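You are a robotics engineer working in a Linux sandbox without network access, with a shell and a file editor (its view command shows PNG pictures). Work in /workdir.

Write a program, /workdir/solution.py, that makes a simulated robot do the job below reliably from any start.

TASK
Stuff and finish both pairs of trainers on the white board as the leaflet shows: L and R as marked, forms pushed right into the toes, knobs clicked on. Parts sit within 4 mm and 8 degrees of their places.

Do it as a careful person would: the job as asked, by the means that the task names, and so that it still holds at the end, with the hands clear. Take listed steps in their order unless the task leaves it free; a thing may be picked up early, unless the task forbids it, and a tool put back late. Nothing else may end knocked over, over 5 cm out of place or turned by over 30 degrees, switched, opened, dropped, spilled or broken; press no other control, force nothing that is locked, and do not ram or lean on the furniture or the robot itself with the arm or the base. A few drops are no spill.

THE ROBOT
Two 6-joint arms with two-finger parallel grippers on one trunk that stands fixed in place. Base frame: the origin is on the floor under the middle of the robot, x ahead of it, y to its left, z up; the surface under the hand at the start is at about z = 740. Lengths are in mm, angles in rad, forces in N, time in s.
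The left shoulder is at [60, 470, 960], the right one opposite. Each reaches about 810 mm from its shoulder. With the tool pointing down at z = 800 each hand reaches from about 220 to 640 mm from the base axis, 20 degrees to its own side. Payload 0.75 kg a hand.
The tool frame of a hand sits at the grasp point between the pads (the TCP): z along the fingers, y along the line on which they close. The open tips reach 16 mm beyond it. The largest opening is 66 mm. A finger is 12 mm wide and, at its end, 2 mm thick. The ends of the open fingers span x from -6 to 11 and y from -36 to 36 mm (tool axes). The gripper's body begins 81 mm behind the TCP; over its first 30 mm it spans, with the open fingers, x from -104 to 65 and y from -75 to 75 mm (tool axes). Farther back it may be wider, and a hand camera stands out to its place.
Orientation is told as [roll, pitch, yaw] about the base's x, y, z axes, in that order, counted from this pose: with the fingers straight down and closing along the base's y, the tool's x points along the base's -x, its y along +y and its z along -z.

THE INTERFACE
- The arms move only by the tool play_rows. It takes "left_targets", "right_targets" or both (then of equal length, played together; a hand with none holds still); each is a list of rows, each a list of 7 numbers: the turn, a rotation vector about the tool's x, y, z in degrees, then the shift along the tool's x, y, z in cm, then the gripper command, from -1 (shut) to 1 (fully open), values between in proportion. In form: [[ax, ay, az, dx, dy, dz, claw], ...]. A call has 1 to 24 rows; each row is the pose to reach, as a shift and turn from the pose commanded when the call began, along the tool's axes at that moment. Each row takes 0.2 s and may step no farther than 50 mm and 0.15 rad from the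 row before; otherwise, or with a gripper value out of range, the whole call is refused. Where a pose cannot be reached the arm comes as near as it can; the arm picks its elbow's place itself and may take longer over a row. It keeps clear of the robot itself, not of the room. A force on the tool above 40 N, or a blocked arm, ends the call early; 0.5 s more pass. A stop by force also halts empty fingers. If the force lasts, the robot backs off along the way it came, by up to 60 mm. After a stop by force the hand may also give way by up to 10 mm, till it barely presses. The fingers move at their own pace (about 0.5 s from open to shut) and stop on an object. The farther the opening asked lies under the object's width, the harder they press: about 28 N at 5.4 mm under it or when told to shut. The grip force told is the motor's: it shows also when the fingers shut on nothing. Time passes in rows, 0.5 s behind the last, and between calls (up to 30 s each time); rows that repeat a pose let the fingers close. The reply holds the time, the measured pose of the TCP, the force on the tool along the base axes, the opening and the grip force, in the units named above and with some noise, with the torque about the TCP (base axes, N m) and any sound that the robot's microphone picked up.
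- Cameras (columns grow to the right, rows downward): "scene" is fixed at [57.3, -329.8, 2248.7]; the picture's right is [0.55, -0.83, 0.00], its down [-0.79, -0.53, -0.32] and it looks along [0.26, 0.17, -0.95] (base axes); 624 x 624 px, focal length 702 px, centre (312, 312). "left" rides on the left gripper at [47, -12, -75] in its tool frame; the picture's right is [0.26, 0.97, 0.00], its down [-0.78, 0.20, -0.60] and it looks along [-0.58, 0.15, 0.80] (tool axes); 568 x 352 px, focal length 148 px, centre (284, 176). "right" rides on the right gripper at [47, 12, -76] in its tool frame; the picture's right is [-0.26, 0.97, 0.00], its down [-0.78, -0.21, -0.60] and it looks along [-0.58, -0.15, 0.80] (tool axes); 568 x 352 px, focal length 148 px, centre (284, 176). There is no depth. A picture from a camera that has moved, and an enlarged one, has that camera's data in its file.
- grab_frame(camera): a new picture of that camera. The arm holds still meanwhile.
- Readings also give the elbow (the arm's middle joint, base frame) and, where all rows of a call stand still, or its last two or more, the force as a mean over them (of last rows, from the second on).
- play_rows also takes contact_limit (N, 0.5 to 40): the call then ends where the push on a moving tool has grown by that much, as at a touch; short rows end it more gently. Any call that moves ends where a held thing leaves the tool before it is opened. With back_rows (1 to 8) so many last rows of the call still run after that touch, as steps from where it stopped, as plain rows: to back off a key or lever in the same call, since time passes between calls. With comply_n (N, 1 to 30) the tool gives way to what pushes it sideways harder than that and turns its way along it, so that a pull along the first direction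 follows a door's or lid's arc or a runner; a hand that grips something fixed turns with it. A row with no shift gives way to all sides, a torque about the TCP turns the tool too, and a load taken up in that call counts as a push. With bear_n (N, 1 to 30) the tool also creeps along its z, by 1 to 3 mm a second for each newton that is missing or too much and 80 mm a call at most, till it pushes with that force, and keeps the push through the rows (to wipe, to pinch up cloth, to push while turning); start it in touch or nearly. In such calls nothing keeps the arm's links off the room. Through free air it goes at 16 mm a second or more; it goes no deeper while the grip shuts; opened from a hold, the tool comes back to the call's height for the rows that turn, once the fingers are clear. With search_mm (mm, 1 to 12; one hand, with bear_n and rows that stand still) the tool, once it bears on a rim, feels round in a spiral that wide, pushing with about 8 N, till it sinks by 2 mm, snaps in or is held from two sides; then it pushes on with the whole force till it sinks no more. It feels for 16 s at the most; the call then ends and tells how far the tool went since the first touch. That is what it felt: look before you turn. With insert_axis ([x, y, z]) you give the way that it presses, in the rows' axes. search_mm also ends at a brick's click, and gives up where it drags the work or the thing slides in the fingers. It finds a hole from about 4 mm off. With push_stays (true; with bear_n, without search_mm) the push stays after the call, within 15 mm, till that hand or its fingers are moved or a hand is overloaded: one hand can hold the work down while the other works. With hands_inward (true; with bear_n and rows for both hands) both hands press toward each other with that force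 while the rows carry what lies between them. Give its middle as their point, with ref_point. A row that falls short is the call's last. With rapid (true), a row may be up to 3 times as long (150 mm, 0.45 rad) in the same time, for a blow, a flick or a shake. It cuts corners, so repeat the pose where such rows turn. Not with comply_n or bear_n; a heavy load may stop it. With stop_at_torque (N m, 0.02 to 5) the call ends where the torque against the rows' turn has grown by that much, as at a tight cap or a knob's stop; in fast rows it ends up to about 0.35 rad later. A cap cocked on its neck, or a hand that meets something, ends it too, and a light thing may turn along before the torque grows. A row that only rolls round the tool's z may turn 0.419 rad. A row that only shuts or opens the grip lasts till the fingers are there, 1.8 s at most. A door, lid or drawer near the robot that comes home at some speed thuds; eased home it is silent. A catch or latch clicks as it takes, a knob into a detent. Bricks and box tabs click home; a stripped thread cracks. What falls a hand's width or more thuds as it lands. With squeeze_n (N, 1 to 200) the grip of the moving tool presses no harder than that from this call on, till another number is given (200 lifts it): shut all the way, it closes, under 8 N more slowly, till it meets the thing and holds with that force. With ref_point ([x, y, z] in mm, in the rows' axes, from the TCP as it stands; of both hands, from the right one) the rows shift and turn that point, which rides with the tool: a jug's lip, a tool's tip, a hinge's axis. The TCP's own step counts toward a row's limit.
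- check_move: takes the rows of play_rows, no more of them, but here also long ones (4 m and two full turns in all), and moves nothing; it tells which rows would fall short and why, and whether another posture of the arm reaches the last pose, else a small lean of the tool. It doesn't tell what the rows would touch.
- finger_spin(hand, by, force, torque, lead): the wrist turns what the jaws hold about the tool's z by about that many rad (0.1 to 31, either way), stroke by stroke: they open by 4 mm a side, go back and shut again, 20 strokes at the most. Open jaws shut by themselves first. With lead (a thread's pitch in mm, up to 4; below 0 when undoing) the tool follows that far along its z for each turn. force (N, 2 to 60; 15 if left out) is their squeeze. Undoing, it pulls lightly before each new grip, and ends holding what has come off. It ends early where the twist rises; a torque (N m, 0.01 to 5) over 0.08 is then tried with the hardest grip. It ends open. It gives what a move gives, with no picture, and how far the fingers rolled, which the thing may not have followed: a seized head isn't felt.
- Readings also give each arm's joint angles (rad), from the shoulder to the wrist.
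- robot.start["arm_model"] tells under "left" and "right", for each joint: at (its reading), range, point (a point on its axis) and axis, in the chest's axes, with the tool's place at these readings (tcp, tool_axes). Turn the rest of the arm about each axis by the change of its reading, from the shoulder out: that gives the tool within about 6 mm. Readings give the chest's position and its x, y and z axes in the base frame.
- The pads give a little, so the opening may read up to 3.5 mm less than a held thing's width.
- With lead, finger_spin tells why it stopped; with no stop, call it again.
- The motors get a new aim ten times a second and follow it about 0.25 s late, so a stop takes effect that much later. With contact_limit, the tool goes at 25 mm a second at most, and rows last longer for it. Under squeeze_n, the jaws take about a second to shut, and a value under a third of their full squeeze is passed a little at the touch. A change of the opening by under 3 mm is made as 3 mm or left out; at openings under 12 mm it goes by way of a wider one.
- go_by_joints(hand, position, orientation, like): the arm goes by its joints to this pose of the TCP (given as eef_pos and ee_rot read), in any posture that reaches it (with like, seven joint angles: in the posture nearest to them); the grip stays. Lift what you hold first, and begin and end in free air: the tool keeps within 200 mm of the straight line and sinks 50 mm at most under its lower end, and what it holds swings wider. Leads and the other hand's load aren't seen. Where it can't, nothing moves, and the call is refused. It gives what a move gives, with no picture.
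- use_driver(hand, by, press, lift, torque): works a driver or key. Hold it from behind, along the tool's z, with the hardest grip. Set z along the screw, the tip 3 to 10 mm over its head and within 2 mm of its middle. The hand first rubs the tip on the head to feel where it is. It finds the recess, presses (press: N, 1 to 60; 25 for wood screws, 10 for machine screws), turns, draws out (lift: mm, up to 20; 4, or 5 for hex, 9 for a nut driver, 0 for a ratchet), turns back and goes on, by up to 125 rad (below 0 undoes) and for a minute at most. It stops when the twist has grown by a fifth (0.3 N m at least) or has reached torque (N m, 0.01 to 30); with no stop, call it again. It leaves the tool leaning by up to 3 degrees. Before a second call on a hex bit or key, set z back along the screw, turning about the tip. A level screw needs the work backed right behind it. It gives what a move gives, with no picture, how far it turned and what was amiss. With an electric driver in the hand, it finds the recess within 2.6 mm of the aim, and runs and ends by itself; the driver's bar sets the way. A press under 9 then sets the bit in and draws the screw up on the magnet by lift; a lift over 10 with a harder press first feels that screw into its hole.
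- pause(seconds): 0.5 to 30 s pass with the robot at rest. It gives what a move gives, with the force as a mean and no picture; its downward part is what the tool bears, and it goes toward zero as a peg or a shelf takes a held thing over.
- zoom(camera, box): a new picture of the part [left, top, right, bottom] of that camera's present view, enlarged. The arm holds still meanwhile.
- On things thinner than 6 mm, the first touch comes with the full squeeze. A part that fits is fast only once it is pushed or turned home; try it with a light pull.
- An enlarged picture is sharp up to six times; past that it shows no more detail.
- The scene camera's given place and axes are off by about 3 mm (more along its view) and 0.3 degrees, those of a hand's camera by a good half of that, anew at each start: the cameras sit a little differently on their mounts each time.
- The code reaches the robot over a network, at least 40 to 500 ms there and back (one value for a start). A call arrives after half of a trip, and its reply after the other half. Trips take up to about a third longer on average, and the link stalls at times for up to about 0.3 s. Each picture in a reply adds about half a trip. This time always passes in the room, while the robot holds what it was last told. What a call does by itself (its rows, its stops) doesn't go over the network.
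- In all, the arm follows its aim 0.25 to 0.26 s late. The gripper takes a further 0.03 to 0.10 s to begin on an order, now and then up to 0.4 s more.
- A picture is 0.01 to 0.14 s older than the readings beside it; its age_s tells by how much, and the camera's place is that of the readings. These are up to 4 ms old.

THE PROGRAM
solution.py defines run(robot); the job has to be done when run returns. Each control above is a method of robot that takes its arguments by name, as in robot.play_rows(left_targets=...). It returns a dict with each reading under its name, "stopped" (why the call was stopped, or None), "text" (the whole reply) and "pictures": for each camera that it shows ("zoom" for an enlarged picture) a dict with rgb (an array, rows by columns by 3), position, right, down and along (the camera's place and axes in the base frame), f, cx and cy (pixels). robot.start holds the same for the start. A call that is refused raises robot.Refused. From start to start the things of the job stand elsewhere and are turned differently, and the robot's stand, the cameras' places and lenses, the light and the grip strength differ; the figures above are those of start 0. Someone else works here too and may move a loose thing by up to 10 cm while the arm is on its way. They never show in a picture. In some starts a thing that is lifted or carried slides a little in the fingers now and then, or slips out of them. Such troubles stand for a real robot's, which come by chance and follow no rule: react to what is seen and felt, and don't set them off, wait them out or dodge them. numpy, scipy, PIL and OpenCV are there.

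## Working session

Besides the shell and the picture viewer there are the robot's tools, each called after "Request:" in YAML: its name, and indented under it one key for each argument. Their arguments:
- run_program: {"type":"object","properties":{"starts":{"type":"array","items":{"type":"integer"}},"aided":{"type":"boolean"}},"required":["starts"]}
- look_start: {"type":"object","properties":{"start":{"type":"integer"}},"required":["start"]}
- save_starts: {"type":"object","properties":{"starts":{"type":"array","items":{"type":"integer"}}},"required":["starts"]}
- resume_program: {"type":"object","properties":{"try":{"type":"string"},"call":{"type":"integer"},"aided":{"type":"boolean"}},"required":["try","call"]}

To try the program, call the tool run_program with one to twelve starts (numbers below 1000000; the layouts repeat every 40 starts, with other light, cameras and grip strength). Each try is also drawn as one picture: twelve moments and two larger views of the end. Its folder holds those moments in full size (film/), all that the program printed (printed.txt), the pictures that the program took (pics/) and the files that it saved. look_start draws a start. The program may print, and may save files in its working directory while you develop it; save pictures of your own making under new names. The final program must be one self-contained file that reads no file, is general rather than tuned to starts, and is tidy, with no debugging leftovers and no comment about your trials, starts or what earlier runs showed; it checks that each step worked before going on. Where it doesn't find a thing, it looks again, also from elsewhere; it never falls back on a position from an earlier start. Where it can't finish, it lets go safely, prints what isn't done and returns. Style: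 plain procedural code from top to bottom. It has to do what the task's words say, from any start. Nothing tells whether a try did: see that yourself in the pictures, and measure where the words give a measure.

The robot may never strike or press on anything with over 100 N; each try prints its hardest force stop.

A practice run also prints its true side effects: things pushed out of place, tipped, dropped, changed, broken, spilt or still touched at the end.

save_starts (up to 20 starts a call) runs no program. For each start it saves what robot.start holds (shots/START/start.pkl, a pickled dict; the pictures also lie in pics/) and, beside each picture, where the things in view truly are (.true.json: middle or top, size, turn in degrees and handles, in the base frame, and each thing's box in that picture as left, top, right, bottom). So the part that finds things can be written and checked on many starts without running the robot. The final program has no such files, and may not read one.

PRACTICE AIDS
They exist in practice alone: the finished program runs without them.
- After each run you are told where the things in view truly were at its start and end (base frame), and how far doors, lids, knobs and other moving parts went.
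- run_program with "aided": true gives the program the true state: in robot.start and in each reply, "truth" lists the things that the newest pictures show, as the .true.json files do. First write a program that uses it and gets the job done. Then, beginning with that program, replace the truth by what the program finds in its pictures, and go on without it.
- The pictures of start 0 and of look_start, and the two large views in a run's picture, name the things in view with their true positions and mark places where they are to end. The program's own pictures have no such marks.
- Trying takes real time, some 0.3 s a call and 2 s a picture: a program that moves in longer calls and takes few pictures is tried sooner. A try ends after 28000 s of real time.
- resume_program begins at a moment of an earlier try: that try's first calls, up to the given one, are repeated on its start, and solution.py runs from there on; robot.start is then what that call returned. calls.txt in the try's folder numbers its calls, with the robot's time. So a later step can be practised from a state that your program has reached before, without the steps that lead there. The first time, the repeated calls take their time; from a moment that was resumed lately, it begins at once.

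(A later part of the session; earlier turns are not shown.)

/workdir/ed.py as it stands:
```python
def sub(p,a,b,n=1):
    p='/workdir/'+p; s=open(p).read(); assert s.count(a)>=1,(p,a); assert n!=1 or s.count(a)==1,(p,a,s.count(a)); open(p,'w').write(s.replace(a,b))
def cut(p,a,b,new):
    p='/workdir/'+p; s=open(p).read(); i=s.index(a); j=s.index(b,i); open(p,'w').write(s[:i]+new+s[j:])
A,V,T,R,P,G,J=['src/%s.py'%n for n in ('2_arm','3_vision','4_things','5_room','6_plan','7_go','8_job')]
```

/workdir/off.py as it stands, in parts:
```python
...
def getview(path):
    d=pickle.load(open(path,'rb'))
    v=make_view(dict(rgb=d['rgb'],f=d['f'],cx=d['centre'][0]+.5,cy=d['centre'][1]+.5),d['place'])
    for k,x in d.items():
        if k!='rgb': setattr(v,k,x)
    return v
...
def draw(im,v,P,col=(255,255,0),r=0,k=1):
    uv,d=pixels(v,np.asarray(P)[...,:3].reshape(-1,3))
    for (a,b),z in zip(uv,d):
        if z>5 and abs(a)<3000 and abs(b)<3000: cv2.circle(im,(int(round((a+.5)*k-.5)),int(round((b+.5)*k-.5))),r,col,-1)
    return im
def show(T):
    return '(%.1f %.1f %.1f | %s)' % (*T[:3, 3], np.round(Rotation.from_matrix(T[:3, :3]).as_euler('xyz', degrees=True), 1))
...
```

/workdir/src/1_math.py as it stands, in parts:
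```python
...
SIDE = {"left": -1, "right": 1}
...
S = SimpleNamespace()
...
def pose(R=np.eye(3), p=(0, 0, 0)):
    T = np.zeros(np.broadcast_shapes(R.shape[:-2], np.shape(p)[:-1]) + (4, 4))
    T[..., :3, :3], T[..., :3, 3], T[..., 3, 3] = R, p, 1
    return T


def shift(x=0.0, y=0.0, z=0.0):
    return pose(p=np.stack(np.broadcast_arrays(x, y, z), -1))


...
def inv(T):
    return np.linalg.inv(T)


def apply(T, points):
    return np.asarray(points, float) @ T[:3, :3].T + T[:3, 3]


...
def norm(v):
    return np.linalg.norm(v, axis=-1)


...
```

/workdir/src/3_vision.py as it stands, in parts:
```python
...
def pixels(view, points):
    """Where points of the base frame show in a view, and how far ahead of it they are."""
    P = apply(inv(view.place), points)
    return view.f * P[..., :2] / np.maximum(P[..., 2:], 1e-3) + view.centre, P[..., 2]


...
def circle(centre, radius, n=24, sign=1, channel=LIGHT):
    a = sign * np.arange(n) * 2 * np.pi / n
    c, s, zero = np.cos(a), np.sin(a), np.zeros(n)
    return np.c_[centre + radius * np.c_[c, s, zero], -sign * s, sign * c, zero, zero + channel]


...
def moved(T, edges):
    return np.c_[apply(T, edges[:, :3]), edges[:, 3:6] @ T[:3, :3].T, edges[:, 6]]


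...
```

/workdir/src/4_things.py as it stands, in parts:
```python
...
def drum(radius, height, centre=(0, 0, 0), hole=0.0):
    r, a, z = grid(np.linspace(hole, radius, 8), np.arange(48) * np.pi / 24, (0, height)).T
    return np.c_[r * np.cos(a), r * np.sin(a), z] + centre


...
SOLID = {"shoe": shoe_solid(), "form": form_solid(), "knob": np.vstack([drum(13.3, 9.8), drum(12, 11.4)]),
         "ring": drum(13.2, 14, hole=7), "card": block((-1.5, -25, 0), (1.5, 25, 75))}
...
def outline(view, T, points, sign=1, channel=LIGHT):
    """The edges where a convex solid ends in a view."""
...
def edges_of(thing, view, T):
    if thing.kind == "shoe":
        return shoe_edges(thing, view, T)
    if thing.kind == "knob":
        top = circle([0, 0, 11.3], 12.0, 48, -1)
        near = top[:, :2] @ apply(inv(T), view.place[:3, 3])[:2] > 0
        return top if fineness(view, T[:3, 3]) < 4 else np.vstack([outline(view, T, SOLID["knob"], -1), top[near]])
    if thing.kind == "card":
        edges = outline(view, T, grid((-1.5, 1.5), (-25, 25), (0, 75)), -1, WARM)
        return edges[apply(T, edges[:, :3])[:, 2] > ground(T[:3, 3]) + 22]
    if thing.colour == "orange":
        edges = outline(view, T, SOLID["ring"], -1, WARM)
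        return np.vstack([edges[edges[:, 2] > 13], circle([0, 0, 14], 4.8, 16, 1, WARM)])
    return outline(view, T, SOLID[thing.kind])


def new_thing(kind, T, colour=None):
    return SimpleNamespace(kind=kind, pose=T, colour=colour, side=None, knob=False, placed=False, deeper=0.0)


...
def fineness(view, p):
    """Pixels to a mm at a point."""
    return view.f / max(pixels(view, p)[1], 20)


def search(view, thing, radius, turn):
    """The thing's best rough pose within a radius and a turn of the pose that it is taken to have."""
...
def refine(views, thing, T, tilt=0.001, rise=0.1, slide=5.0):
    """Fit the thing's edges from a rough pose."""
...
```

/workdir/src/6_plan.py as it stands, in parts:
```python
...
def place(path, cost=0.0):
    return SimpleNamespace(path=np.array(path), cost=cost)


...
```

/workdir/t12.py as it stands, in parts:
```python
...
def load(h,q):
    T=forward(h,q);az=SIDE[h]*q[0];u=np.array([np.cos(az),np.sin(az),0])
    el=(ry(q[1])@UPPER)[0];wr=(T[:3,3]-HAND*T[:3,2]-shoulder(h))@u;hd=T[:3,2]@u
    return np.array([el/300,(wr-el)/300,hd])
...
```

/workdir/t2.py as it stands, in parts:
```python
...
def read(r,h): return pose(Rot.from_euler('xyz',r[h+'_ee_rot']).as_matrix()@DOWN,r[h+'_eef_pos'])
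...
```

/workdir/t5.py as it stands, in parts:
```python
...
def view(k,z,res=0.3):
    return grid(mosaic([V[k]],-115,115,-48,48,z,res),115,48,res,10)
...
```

View /workdir/w/a.png

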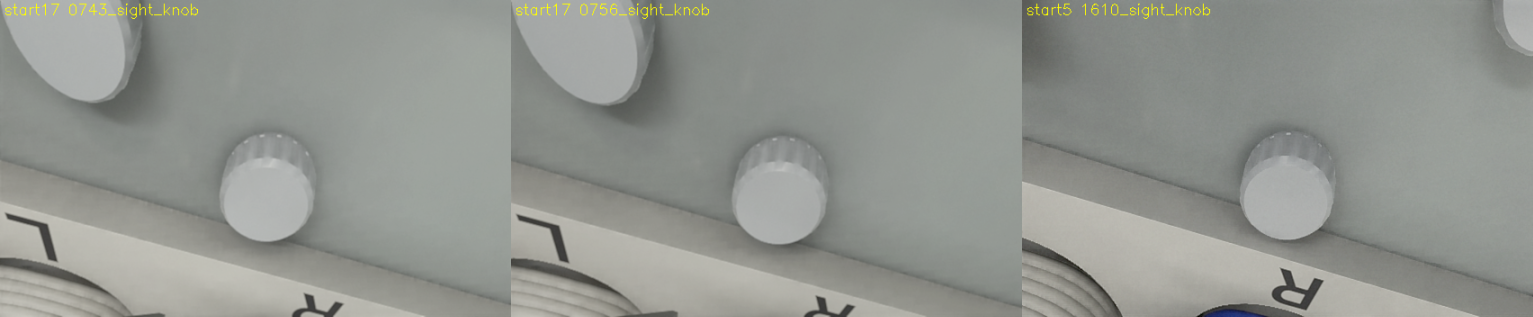

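```bash
cd /workdir; cat inc.py; cat off.py | head -60; sed -n 80,140p exp/job.py; ls runs/057_start17 | head -5; grep -n "sight knob" runs/057_start*/log.txt | awk '{print $5,$6}' | sort | uniq -c | sort -k3 | head -60
```

```text
def inc(name):
    exec(open('/workdir/%s.py'%name).read().rsplit("\nif __name__",1)[0],globals())
"offline helper: loads the real code"
import pickle,glob,json,sys
import util
for f in sorted(glob.glob('/workdir/src/*.py')): exec(compile(open(f).read(),f,'exec'))
np.set_printoptions(precision=2,suppress=True,linewidth=200)
def getview(path):
    d=pickle.load(open(path,'rb'))
    v=make_view(dict(rgb=d['rgb'],f=d['f'],cx=d['centre'][0]+.5,cy=d['centre'][1]+.5),d['place'])
    for k,x in d.items():
        if k!='rgb': setattr(v,k,x)
    return v
def views(run,tag='*'): return [getview(p) for p in sorted(glob.glob(f'/workdir/runs/{run}/v*_{tag}.pkl'))]
def img(v,g=0.7,mask=False):
    im=(255*(v.rgb/255)**g).astype(np.uint8)
    if mask: im[~v.free]=im[~v.free]//2+np.array([90,0,0],np.uint8)
    return im
def draw(im,v,P,col=(255,255,0),r=0,k=1):
    uv,d=pixels(v,np.asarray(P)[...,:3].reshape(-1,3))
    for (a,b),z in zip(uv,d):
        if z>5 and abs(a)<3000 and abs(b)<3000: cv2.circle(im,(int(round((a+.5)*k-.5)),int(round((b+.5)*k-.5))),r,col,-1)
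    return im
def show(T):
    return '(%.1f %.1f %.1f | %s)' % (*T[:3, 3], np.round(Rotation.from_matrix(T[:3, :3]).as_euler('xyz', degrees=True), 1))
def true_pose(t):
    return flat(*t['centre'][:2], (t['yaw'] + 90) * DEG, t['foot_top_z'][0])
def loadck(run,name):
    n,d=pickle.load(open(f'/workdir/runs/{run}/ck_{name}.pkl','rb'));vars(S).update(d);return n
        peek(hand, 'tip'); log('  tip', np.round(p, 1), in_shoe(shoe))
    wrapped('come_down', lambda o, hand, T: LAST.update(down=T))
    wrapped('take', before=lambda leg, *a: LAST.update(leg=leg))
    def rec_before(hand, path, *a): LAST['mv'] = dict(hand=hand, q0=S.arm[hand].q.copy(), aim0=S.arm[hand].aim.copy(), path=np.array(path), load=S.arm[hand].load, who=[f.name for f in traceback.extract_stack()[-8:-2] if f.name != 'g'], call=S.robot.n, clock=S.robot.clock)
    def rec_after(o, hand, path, *a): pickle.dump(dict(LAST['mv'], q=S.arm[hand].q, aim=S.arm[hand].aim, F=S.robot.last.get(hand + '_ft_force'), w=S.arm[hand].width), MOVES); MOVES.flush()
    wrapped('follow', rec_after, rec_before)
    wrapped('survey', before=lambda: log('RECOVER', *[h + ' ' + diff(where(h), LAST['down']) for h in SIDE if 'down' in LAST and apart(where(h), LAST['down']) < 40]))
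    wrapped('measure_grip', lambda o, leg: (keep(LAST['view'], 'grip'), log('  grip', '%d/%d' % (LAST['al'].met, LAST['al'].shown), diff(inv(leg.grip), inv(LAST['grip'])))), lambda leg: LAST.update(grip=leg.grip))
    wrapped('lower_into', before=lambda leg, end, rim: leg.thing.kind == 'card' and log('  card to', cstate(end), 'q', joints_for(leg.hand, end @ leg.grip)))
    wrapped('match_card', lambda f, *a: (LAST.update(fit=f), log('  card seen', cstate(f.pose), '| truth', tcard())))
    wrapped('nudge_card', before=lambda c: log('  NUDGE'))
    global print
    print = lambda *a: (log(*a), _print(*a))
def experiment(robot):
    global AIDED
    AIDED = bool(robot.start.get('truth')) or RESUME is not None and FORCE_AIDED
    if RESUME:
        restore(robot, '/workdir/runs/%s/ck_%02d.pkl' % RESUME); first = RESUME[1]; set_off(); S.missed_at = getattr(S, 'missed_at', None)
        S.stand_was = getattr(S, 'stand_was', None); S.things = [t for t in S.things if t.kind != 'stand']
        for t in S.things: t.deeper = getattr(t, 'deeper', 0.0)
    else:
        start_arms(Counter(robot)); start_cameras(); S.things = []; S.stuffed = set(); S.missed_at = S.stand_was = None; first = 0
    instrument()
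    if 'trial' in globals(): return trial()
    steps = list_steps()
    for i in range(first, min(len(steps), STOP)):
        if i > first: checkpoint('%02d' % i)
        log('STEP', i, steps[i][1].__name__, steps[i][2:], 'cpu %.0f' % time.process_time())
        ok = persist(*steps[i][1:])
        if AIDED and steps[i][1].__name__ in ('put_form', 'click_knob'):
            keep(look('scene', box_corners(bay_pose(steps[i][2]), (-120, -60, 0), (120, 60, 90))), 'after'); log('  AFTER', in_shoe(shoe_of(steps[i][2])))
        if not ok:
            print('FAILED at', i, steps[i][0]); break
    persist(clear_hands)
    keep(look('scene', box_corners(S.board, (-150, -220, 0), (150, 220, 90))), 'end')
    if AIDED:
        for t in known('shoe'): log('END', name_of(t), in_shoe(t))
        for t in S.robot.truth:
            if t['name'].split()[-1] in ('knob', 'ring', 'card'): log('END', t['name'], rel(shift(*OFF) @ true_pose(t)), t['tilt'])

def state(hand, shoe):
    F = np.round(S.robot.last.get(hand + '_ft_force', 0))
    peek(hand, 'tip'); t1 = S.robot.truth
    s = shift(*OFF) @ true_pose(nearest_truth('shoe', shoe.pose[:3, 3] + [0, 0, 47]))
    tg = [t for t in t1 if 'tongue' in t['name'] and norm(np.array(t['centre']) - apply(s, [2, 0, 65])) < 40]
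    return 'F %s tip %s true %s tongue %s %s' % (F, np.round(fingertip(hand, shoe), 1), np.round((inv(s) @ where(hand) @ TIP)[:3, 3], 1), [x for k, x in tg[0].items() if k in TONGUE_KEYS] if tg else '?', in_shoe(shoe))
TONGUE_KEYS = ('now',)
calls.txt
ck_01.pkl
ck_02.pkl
ck_03.pkl
ck_04.pkl
      1 67/88 (-140.9
      1 68/88 (-141.2
      1 36/48 (-141.4
      1 68/88 (-141.9
      1 37/48 (-142.0
      1 18/48 (-142.3
      1 20/48 (-142.8
      1 39/48 (-143.9
      1 41/48 (-145.4
      1 16/48 (-147.8
      1 18/48 (-147.8
      1 21/48 (-147.8
      2 17/48 (-147.8
      1 44/48 (-148.2
      1 73/88 (-152.1
      1 39/48 (-153.3
      1 37/48 (-156.5
      1 36/48 (-157.8
      1 79/88 (-161.1
      1 42/48 (-163.1
      1 66/88 (-165.4
      1 42/48 (-166.5
      1 44/48 (-168.7
      1 60/88 (-171.4
      1 69/88 (-175.0
      1 71/88 (-179.8
      1 73/88 (-181.8
      1 45/48 (-184.0
      1 68/88 (-194.5
      1 41/48 (-196.8
      1 39/48 (-197.5
      1 74/88 (-199.5
      1 44/48 (-200.3
      1 75/88 (-200.8
      1 45/48 (-201.0
      1 79/88 (-201.0
      1 45/48 (-203.5
      1 75/88 (-203.8
      1 76/88 (-204.8
      1 76/88 (-205.2
      1 72/88 (-210.9
      1 72/88 (-215.6
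```

```bash
cd /workdir; cat > t80.py <<'E'
exec(open('off.py').read())
ims=[]
for p in ['057_start17/v0743','057_start17/v0756','057_start5/v1610']:
    v=getview(glob.glob('runs/'+p+'*')[0]); S.board=v.board
    th=v.thing; th.pose=v.before
    T=search(v,th,7,0); f=refine([v],th,T,0.004,0.3)
    print(fineness(v,T[:3,3]),v.f,f.met,f.shown,show(th.pose),show(T),show(f.pose))
    im=cv2.resize(np.clip((v.rgb-90)*2.2,0,255).astype(np.uint8),None,fx=3,fy=3,interpolation=cv2.INTER_CUBIC)
    draw(im,v,moved(f.pose,edges_of(th,v,f.pose)),(255,0,0),2,3)
    draw(im,v,apply(f.pose,drum(13.3,0)[-96:]),(0,255,0),1,3)
    uv=pixels(v,f.pose[:3,3])[0]*3; x,y=uv.astype(int)
    ims.append(im[y-200:y+350,x-250:x+250])
cv2.imwrite('w/a.png',np.hstack(ims)[...,::-1])
E
python3 t80.py
```

```text
3.7743128076450536 433.1 19 48 (388.5 79.9 740.0 | [ 0. -0.  0.]) (387.3 81.1 740.0 | [ 0. -0.  0.]) (386.4 81.0 740.1 | [0. 0. 0.])
3.7905172401652596 430.3 19 48 (388.5 79.9 740.0 | [ 0. -0.  0.]) (387.3 81.1 740.0 | [ 0. -0.  0.]) (386.5 81.0 740.1 | [0. 0. 0.])
3.7715306538962996 454.2 21 48 (396.1 99.2 740.0 | [0. 0. 0.]) (395.0 100.4 740.0 | [0. 0. 0.]) (394.8 101.1 740.1 | [ 0.  -0.1 -0. ])
```

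View /workdir/w/a.png

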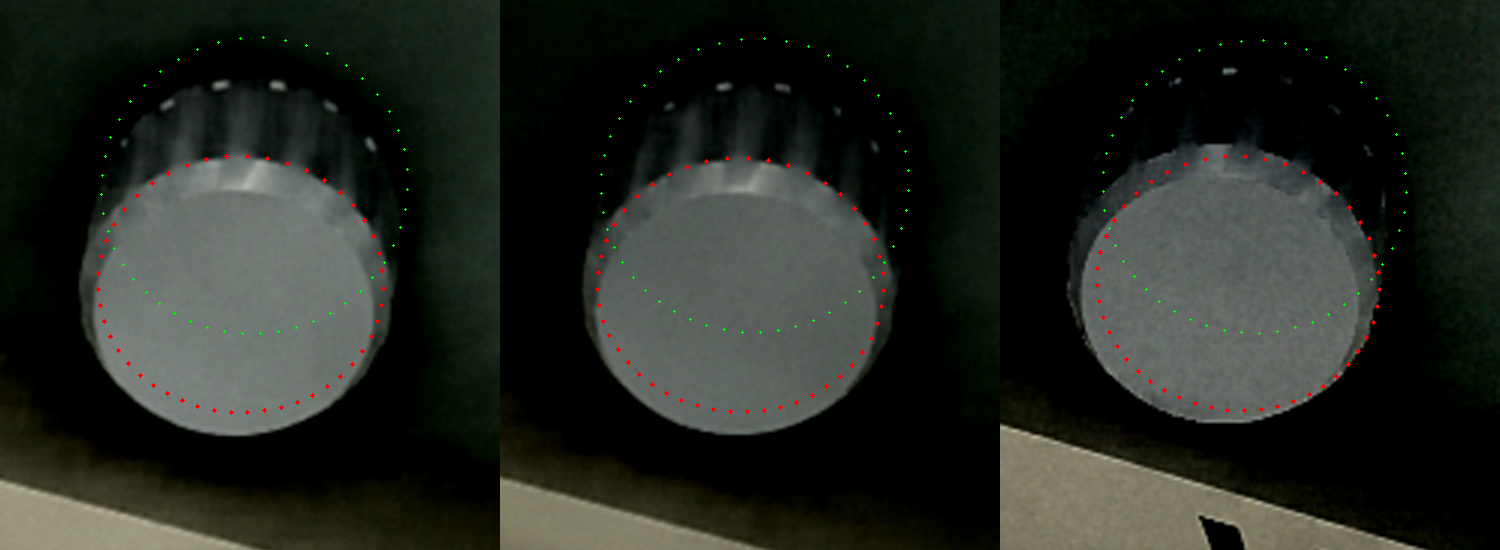

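```bash
cd /workdir; ls runs/*/v*_sight_knob.pkl | cut -d/ -f2 | cut -d_ -f1 | uniq -c; cat > t81.py <<'E'
exec(open('off.py').read())
paths=sorted(glob.glob('runs/05[0-9]*/v*_sight_knob.pkl'))
CAP=np.vstack([drum(13.1,0,(0,0,9.8))[-96::2],drum(12,0,(0,0,11.4))[-96::2]])
def m_old(view,T): return old(SimpleNamespace(kind='knob'),view,T)
def parts(view,T):
    top = circle([0, 0, 11.3], 12.0, 48, -1)
    near = top[:, :2] @ apply(inv(T), view.place[:3, 3])[:2] > 0
    return top,near
def m_full(view,T):
    top,near=parts(view,T); return np.vstack([outline(view, T, SOLID["knob"], -1), top[near]])
def m_cap(view,T): return outline(view,T,CAP,-1)
def m_cap2(view,T):
    top,near=parts(view,T); return np.vstack([outline(view,T,CAP,-1),top[near]])
def m_cap3(view,T):
    top,near=parts(view,T); rim=circle([0,0,9.8],13.1,48,-1); return np.vstack([outline(view, T, SOLID["knob"], -1),top[near],rim[near]])
old=edges_of
res={}
for p in paths:
    v=getview(p)
    if not hasattr(v,'before'): continue
    S.board=v.board; row=[]
    for m in (m_old,m_full,m_cap,m_cap2,m_cap3):
        edges_of=lambda th,view,T: m(view,T)
        out=[]
        for d in ((0,0),(4,3),(-4,3),(0,-5)):
            th=new_thing('knob',shift(*d)@v.before)
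            T=search(v,th,7,0); f=refine([v],th,T,0.004,0.3); out.append([*f.pose[:2,3],f.share])
        row.append(out)
    res[p]=(fineness(v,v.before[:3,3]),np.array(row))
R=np.array([r for f,r in res.values()]); F=np.array([f for f,r in res.values()])
print(len(R),np.percentile(F,[0,25,50,75,100]))
ref=np.median(R[:,1:,:,:2].reshape(len(R),-1,2),1)
for i,n in enumerate('old full cap cap2 cap3'.split()):
    d=norm(R[:,i,:,:2]-ref[:,None]); print(n,'share',np.percentile(R[:,i,:,2],[0,2,10,50]),'dev',np.percentile(d,[50,90,98,100]))
E
python3 t81.py
```

```text
      3 044
     23 052
     43 057
66 [3.67 3.87 4.08 4.63 7.08]
old share [0.31 0.36 0.67 0.81] dev [0.24 0.58 2.24 2.31]
full share [0.6  0.66 0.72 0.81] dev [0.23 0.44 0.59 0.75]
cap share [0.36 0.44 0.56 0.75] dev [0.26 1.08 2.05 2.17]
cap2 share [0.36 0.54 0.6  0.76] dev [0.18 0.26 0.32 1.8 ]
cap3 share [0.54 0.6  0.69 0.78] dev [0.13 0.19 0.27 0.35]
```

```bash
cd /workdir; python3 - <<'E'
exec(open('/workdir/ed.py').read())
sub(T,"fineness(view, T[:3, 3]) < 4","fineness(view, T[:3, 3]) < 3")
E
cat mv.py; grep -n -B3 -A1 "keeps the hand" runs/057_start5/log.txt | cut -c1-200 | head -90
```

```text
"python3 mv.py RUN first last : recorded moves"
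exec(open('/workdir/off.py').read())
f=open('/workdir/runs/%s/moves.pkl'%sys.argv[1],'rb')
while True:
    try: m=pickle.load(f)
    except EOFError: break
    if int(sys.argv[2])<=m['call']<=int(sys.argv[3]):
        h=m['hand']; print(m['call'],h[0],'/'.join(m['who'][-3:]),'n',len(m['path']),'move',(forward(h,m['path'][-1])-forward(h,m['q0']))[:3,3].round(1),'miss',(forward(h,m['q'])-forward(h,m['path'][-1]))[:3,3].round(1),'q',m['q'],m.get('F',''),m.get('w',''))
33-[161]   let go dp [ 1.2 -2.9  6.8] dr [-0.9 -1.3 -1. ] 18.7
34-[163]  leg black R shoe cost 3.1 [('l', 4, '(3.3 50.0 8.0 @0.0)')]
35-[165]   sight black R shoe True 120/140 (3.0 65.8 12.4 @-6.9) moved [-0.3 15.8] truth-me [ 0.1 -1.4  0.9] yaw -0.3 tilt 7/6
36:[172] Trouble: something keeps the hand from the black R shoe
37-[172] RECOVER left dp [-2.7  0.4 -4.3] dr [-0.2  0.3 -0.5]
38-[184] survey True (-538.8 -62.0 -740.0 @-0.2)  off [ 1.37 -2.27  0.  ]
39-[184]  leg black R shoe cost 3.1 [('l', 4, '(3.3 50.0 8.0 @0.0)')]
40-[186]   sight black R shoe True 123/133 (2.8 65.8 12.5 @-6.9) moved [-0.3  0.1] truth-me [ 0.3 -1.5  0.8] yaw -0.3 tilt 7/6
41:[193] Trouble: something keeps the hand from the black R shoe
42-[193] RECOVER left dp [-2.5 -1.7 -4.4] dr [-0.4 -0.1 -0.2]
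43-[205] survey True (-538.8 -62.0 -740.0 @-0.2)  off [ 1.37 -2.27  0.  ]
44-[205]  leg black R shoe cost 3.1 [('l', 4, '(3.3 50.0 8.0 @0.0)')]
45-[207]   sight black R shoe True 117/137 (3.1 66.0 12.3 @-6.9) moved [0.3 0.1] truth-me [ 0.1 -1.5  1. ] yaw -0.3 tilt 7/7
46:[214] Trouble: something keeps the hand from the black R shoe
47-[214] RECOVER left dp [-4.6 -3.3 -4.1] dr [-0.2  0.1 -0.4]
--
52-[248]   let go dp [-0.4 -3.   5.1] dr [-1.6 -1.   0.1] 18.9
53-[250]  leg black R shoe cost 3.1 [('l', 4, '(3.3 50.0 8.0 @0.0)')]
54-[252]   sight black R shoe True 119/136 (3.5 47.7 8.0 @-0.5) moved [ 0.2 -2.3] truth-me [ 0.5 -1.   0. ] yaw -0.7 tilt 0/0
55:[259] Trouble: something keeps the hand from the black R shoe
56-[259] RECOVER left dp [-3.9 -2.6 -4.2] dr [-0.2  0.2 -0.9]
--
65-[295]   let go dp [ 0.7 -0.8  2.4] dr [-0.   0.3 -0.7] 18.5
66-[297]  leg orange L shoe cost 3.3 [('l', 216, '(3.3 -50.0 8.0 @0.0)')]
67-[299]   sight orange L shoe True 110/130 (4.8 -48.4 8.0 @-1.0) moved [1.5 1.6] truth-me [-0.1 -1.9  0. ] yaw -0.2 tilt 0/0
68:[306] Trouble: something keeps the hand from the orange L shoe
69-[306] RECOVER left dp [-2.  -3.4  6. ] dr [-0.5  0.2 -0.3]
--
350-[1275]   let go dp [ 0.8 -0.3  0.9] dr [-0.  -0.2  0.3] 18.7
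351-[1277]  leg orange R shoe cost 3.1 [('r', 24, '(3.3 -150.0 8.0 @0.0)')]
352-[1279]   sight orange R shoe True 113/131 (-1.2 -148.2 9.1 @-1.7) moved [-4.5  1.8] truth-me [-1.  -1.7 -0.1] yaw -0.5 tilt 2/1
353:[1286] Trouble: something keeps the hand from the orange R shoe
354-[1286] RECOVER right dp [1.4 0.3 5.3] dr [-0.3 -0.1  0.4]
--
397-[1497] STEP 28 click_knob (1,) cpu 51
398-[1497]  leg knob cost 3.1 [('l', 64, '(44.6 49.2 76.0 @-165.5)')]
399-[1499]   sight knob True 79/88 (-201.0 119.7 -0.0 @-0.2) moved [-0.7  1.4] truth-me [ 1.3 -1.2  0.3] tilt 0/0
400:[1506] Trouble: something keeps the hand from the knob
401-[1506] RECOVER left dp [ 0.2 -3.5  4.5] dr [-1.4 -0.3 -0.1]
--
427-[1622] survey True (-538.8 -62.0 -740.0 @-0.2)  off [ 1.37 -2.27  0.  ]
428-[1622]  leg knob cost 6.2 [('l', 6, '(45.0 -51.3 76.0 @-44.3)')]
429-[1625]   sight knob True 36/48 (-141.4 36.8 0.0 @-0.2) moved [0.9 1. ] truth-me [-0.6 -0.5  0.2] tilt 0/0
430:[1632] Trouble: something keeps the hand from the knob
431-[1632] RECOVER left dp [-1.1 -2.6  4.2] dr [-0.9  0.2 -0.5]
432-[1644] survey True (-538.8 -62.0 -740.0 @-0.2)  off [ 1.37 -2.27  0.  ]
433-[1644]  leg knob cost 3.4 [('l', 6, '(45.0 -51.3 76.0 @-44.3)')]
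434-[1647]   sight knob True 45/48 (-201.0 69.9 0.0 @-0.2) moved [0.6 0.9] truth-me [-0.9 -0.5  0.2] tilt 0/0
435:[1654] Trouble: something keeps the hand from the knob
436-[1654] RECOVER left dp [-0.6 -4.6  5.2] dr [-1.6 -0.3 -0.6]
--
447-[1761] STEP 31 seat_shoe (2,) cpu 61
448-[1761]  leg orange L shoe cost 3.3 [('l', 216, '(3.3 -50.0 8.0 @0.0)')]
449-[1763]   sight orange L shoe True 79/109 (1.6 -54.8 11.5 @1.8) moved [-2.8 -2.5] truth-me [-0.2 -1.4 -0.3] yaw -0.0 tilt 4/4
450:[1770] Trouble: something keeps the hand from the orange L shoe
451-[1770] RECOVER left dp [-2.7 -2.   4.2] dr [-0.  -0.1 -0.8]
--
459-[1807] STEP 32 click_knob (3,) cpu 62
460-[1807]  leg knob cost 9.0 [('l', 3, '(-203.0 50.0 0.0 @0.0)'), ('r', 44, '(44.5 -150.8 76.0 @-0.4)')]
461-[1809]   sight knob True 68/88 (-141.9 36.0 0.0 @-0.2) moved [-0.5 -0.8] truth-me [-0.1 -0.7  0.2] tilt 0/0
462:[1816] Trouble: something keeps the hand from the knob
463-[1816] RECOVER left dp [ 0.6 -4.   5.5] dr [-1.2 -0.3 -0.9]
464-[1828] survey True (-538.8 -62.0 -740.0 @-0.2)  off [ 1.37 -2.27  0.  ]
465-[1828]  leg knob cost 9.0 [('l', 3, '(-203.0 50.0 0.0 @0.0)'), ('r', 44, '(44.5 -150.8 76.0 @-0.4)')]
466-[1831]   sight knob True 68/88 (-141.2 33.4 0.0 @-0.2) moved [ 0.8 -2.5] truth-me [ 0.1 -0.2  0.2] tilt 0/0
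467:[1838] Trouble: something keeps the hand from the knob
468-[1838] RECOVER left dp [ 0.5 -4.5  7.3] dr [-1.4 -0.5 -0.8]
--
494-[1944]   let go dp [1.3 1.4 1.6] dr [0.1 0.1 0. ] 25.0
495-[1946]  leg black ring cost 4.0 [('l', 8, '(-110.0 100.0 18.0 @0.0)')]
496-[1951]   sight black ring True 56/64 (-201.6 -98.2 0.0 @0.0) moved [1.3 1.8] truth-me [-1.9 -0.4 -0. ] tilt 0/0
497:[1958] Trouble: something keeps the hand from the black ring
498-[1958] RECOVER left dp [-2.3 -4.4  7.3] dr [-1.4  0.  -0.6]
```

```bash
cd /workdir; cat > t82.py <<'E'
exec(open('off.py').read())
def moves(run):
    f=open('runs/%s/moves.pkl'%run,'rb'); out=[]
    while True:
        try: out.append(pickle.load(f))
        except EOFError: return out
if __name__=='__main__':
  for r in sorted(glob.glob('runs/057_*')):
    M=moves(r[5:])
    for h in SIDE:
        ms=[m for m in M if m['hand']==h and 'travel' in m['who'] and m['load']==0]
        D=np.array([np.sign(m['path'][-1]-m['path'][max(-3,-len(m['path']))])*(abs(m['path'][-1]-m['path'][max(-3,-len(m['path']))])>0.01) for m in ms]); E=np.array([m['q']-m['path'][-1] for m in ms])*1000
        f=lambda s,j: np.median(E[D[:,j]==s,j]) if (D[:,j]==s).sum()>2 else np.nan
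        print(r[9:],h[0],len(ms),'fall',np.array([f(-1,j) for j in range(6)]).round(1),'rise',np.array([f(1,j) for j in range(6)]).round(1))
E
python3 t82.py; python3 mv.py 057_start5 1809 1816;  python3 mv.py 057_start5 165 172; cat w/d1.txt | grep -c .; grep FAIL w/d1.txt | cut -c1-250
```

```text
10
21 [437. -37.] FAIL 18s sR4 sL3 sL3 sR3 fL3 fR5 fR4 [FAILED 21 bring_near(3,): no grip and no way are free]
23 [587. -30.] FAIL 26s sR8>(-35,50,16@-90) sL4 sL9>(-35,-50,16@119) sR4 sL8>(120,450,0@0) sL4 sR3 sR6>(65,-499,0@-149) sR3 fL5 sR11 fR3 sR8 fR5 [FAILED 21 bring_near(3,): no grip and no way are free]Traceback (most recent call last):
  File "/workdir/t82.py", line 9, in <module>
    M=moves(r[5:])
  File "/workdir/t82.py", line 3, in moves
    f=open('runs/%s/moves.pkl'%run,'rb'); out=[]
FileNotFoundError: [Errno 2] No such file or directory: 'runs/057_start10/moves.pkl'
Traceback (most recent call last):
  File "/workdir/mv.py", line 3, in <module>
    f=open('/workdir/runs/%s/moves.pkl'%sys.argv[1],'rb')
FileNotFoundError: [Errno 2] No such file or directory: '/workdir/runs/057_start5/moves.pkl'
Traceback (most recent call last):
  File "/workdir/mv.py", line 3, in <module>
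    f=open('/workdir/runs/%s/moves.pkl'%sys.argv[1],'rb')
FileNotFoundError: [Errno 2] No such file or directory: '/workdir/runs/057_start5/moves.pkl'
```

```bash
cd /workdir; ls -la runs/*/moves.pkl | awk '{print $5,$9}' | tr '\n' ' '; head -c 900 runs/057_start5/calls.txt; sed -n 1810,1816p runs/057_start5/calls.txt | cut -c1-300
```

```text
63850 runs/058_start16/moves.pkl 127178 runs/058_start18/moves.pkl 63015 runs/058_start47/moves.pkl 66054 runs/058_start48/moves.pkl 86212 runs/058_start5/moves.pkl 104839 runs/058_start6/moves.pkl 6173 runs/059_start5/moves.pkl 91629 runs/061_start0/moves.pkl 68495 runs/061_start1/moves.pkl 32375 runs/061_start18/moves.pkl 25449 runs/061_start2/moves.pkl 34142 runs/061_start3/moves.pkl 60387 runs/061_start4/moves.pkl 34839 runs/061_start43/moves.pkl 32225 runs/061_start58/moves.pkl 27016 runs/061_start7/moves.pkl 49383 runs/061_start8/moves.pkl 43150 runs/061_start83/moves.pkl 38055 runs/061_start9/moves.pkl 12104 runs/062_start17/moves.pkl 41302 runs/063_start0/moves.pkl 41033 runs/063_start12/moves.pkl 48521 runs/063_start14/moves.pkl 49934 runs/063_start15/moves.pkl 54431 runs/063_start16/moves.pkl 38927 runs/063_start3/moves.pkl 22765 runs/063_start6/moves.pkl 138264 runs/064_start0/moves.pkl 44373 runs/064_start1/moves.pkl 34395 runs/064_start10/moves.pkl 57771 runs/064_start11/moves.pkl 35722 runs/064_start4/moves.pkl 60739 runs/064_start7/moves.pkl 65402 runs/065_start0/moves.pkl 55547 runs/065_start10/moves.pkl 44437 runs/065_start4/moves.pkl 44183 runs/065_start7/moves.pkl 1 3.1 s go_by_joints
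2 6.8 s go_by_joints
3 7.1 s grab_frame
4 7.8 s zoom
5 12.9 s play_rows
6 13.3 s zoom
7 16.4 s play_rows
8 16.7 s zoom
9 19.2 s play_rows
10 19.6 s zoom
11 24.1 s play_rows
12 24.4 s zoom
13 27.1 s play_rows
14 27.4 s zoom
15 30.7 s play_rows
16 31.1 s zoom
17 32.8 s play_rows
18 33.1 s zoom
19 38.6 s play_rows
20 44.2 s play_rows
21 44.5 s zoom
22 47.4 s play_rows
23 47.7 s zoom
24 50.2 s play_rows
25 50.5 s zoom
26 55.0 s play_rows
27 55.3 s zoom
28 58.0 s play_rows
29 58.3 s zoom
30 64.2 s play_rows
31 66.3 s play_rows
32 66.6 s zoom
33 71.7 s play_rows
34 72.1 s zoom
35 78.0 s play_rows
36 79.2 s play_rows
37 79.5 s grab_frame
38 80.0 s zoom
39 80.5 s zoom
40 81.1 s zoom
41 81.6 s zoom
42 82.1 s zoom
43 82.6 s zoom
44 83.1 s zoom
45 83.6 s zoom
46 91.2 s play_rows
47 91.5 s zoom
48 92.1 s grab_frame
49 95.8 s play_rows
50 96.1 s zoom
51 98.2 s play_rows
52 99.5 s1810 2887.8 s play_rows
1811 2889.1 s play_rows
1812 2890.5 s play_rows
1813 2892.0 s play_rows
1814 2893.6 s play_rows
1815 2894.8 s play_rows
1816 2896.3 s play_rows
```

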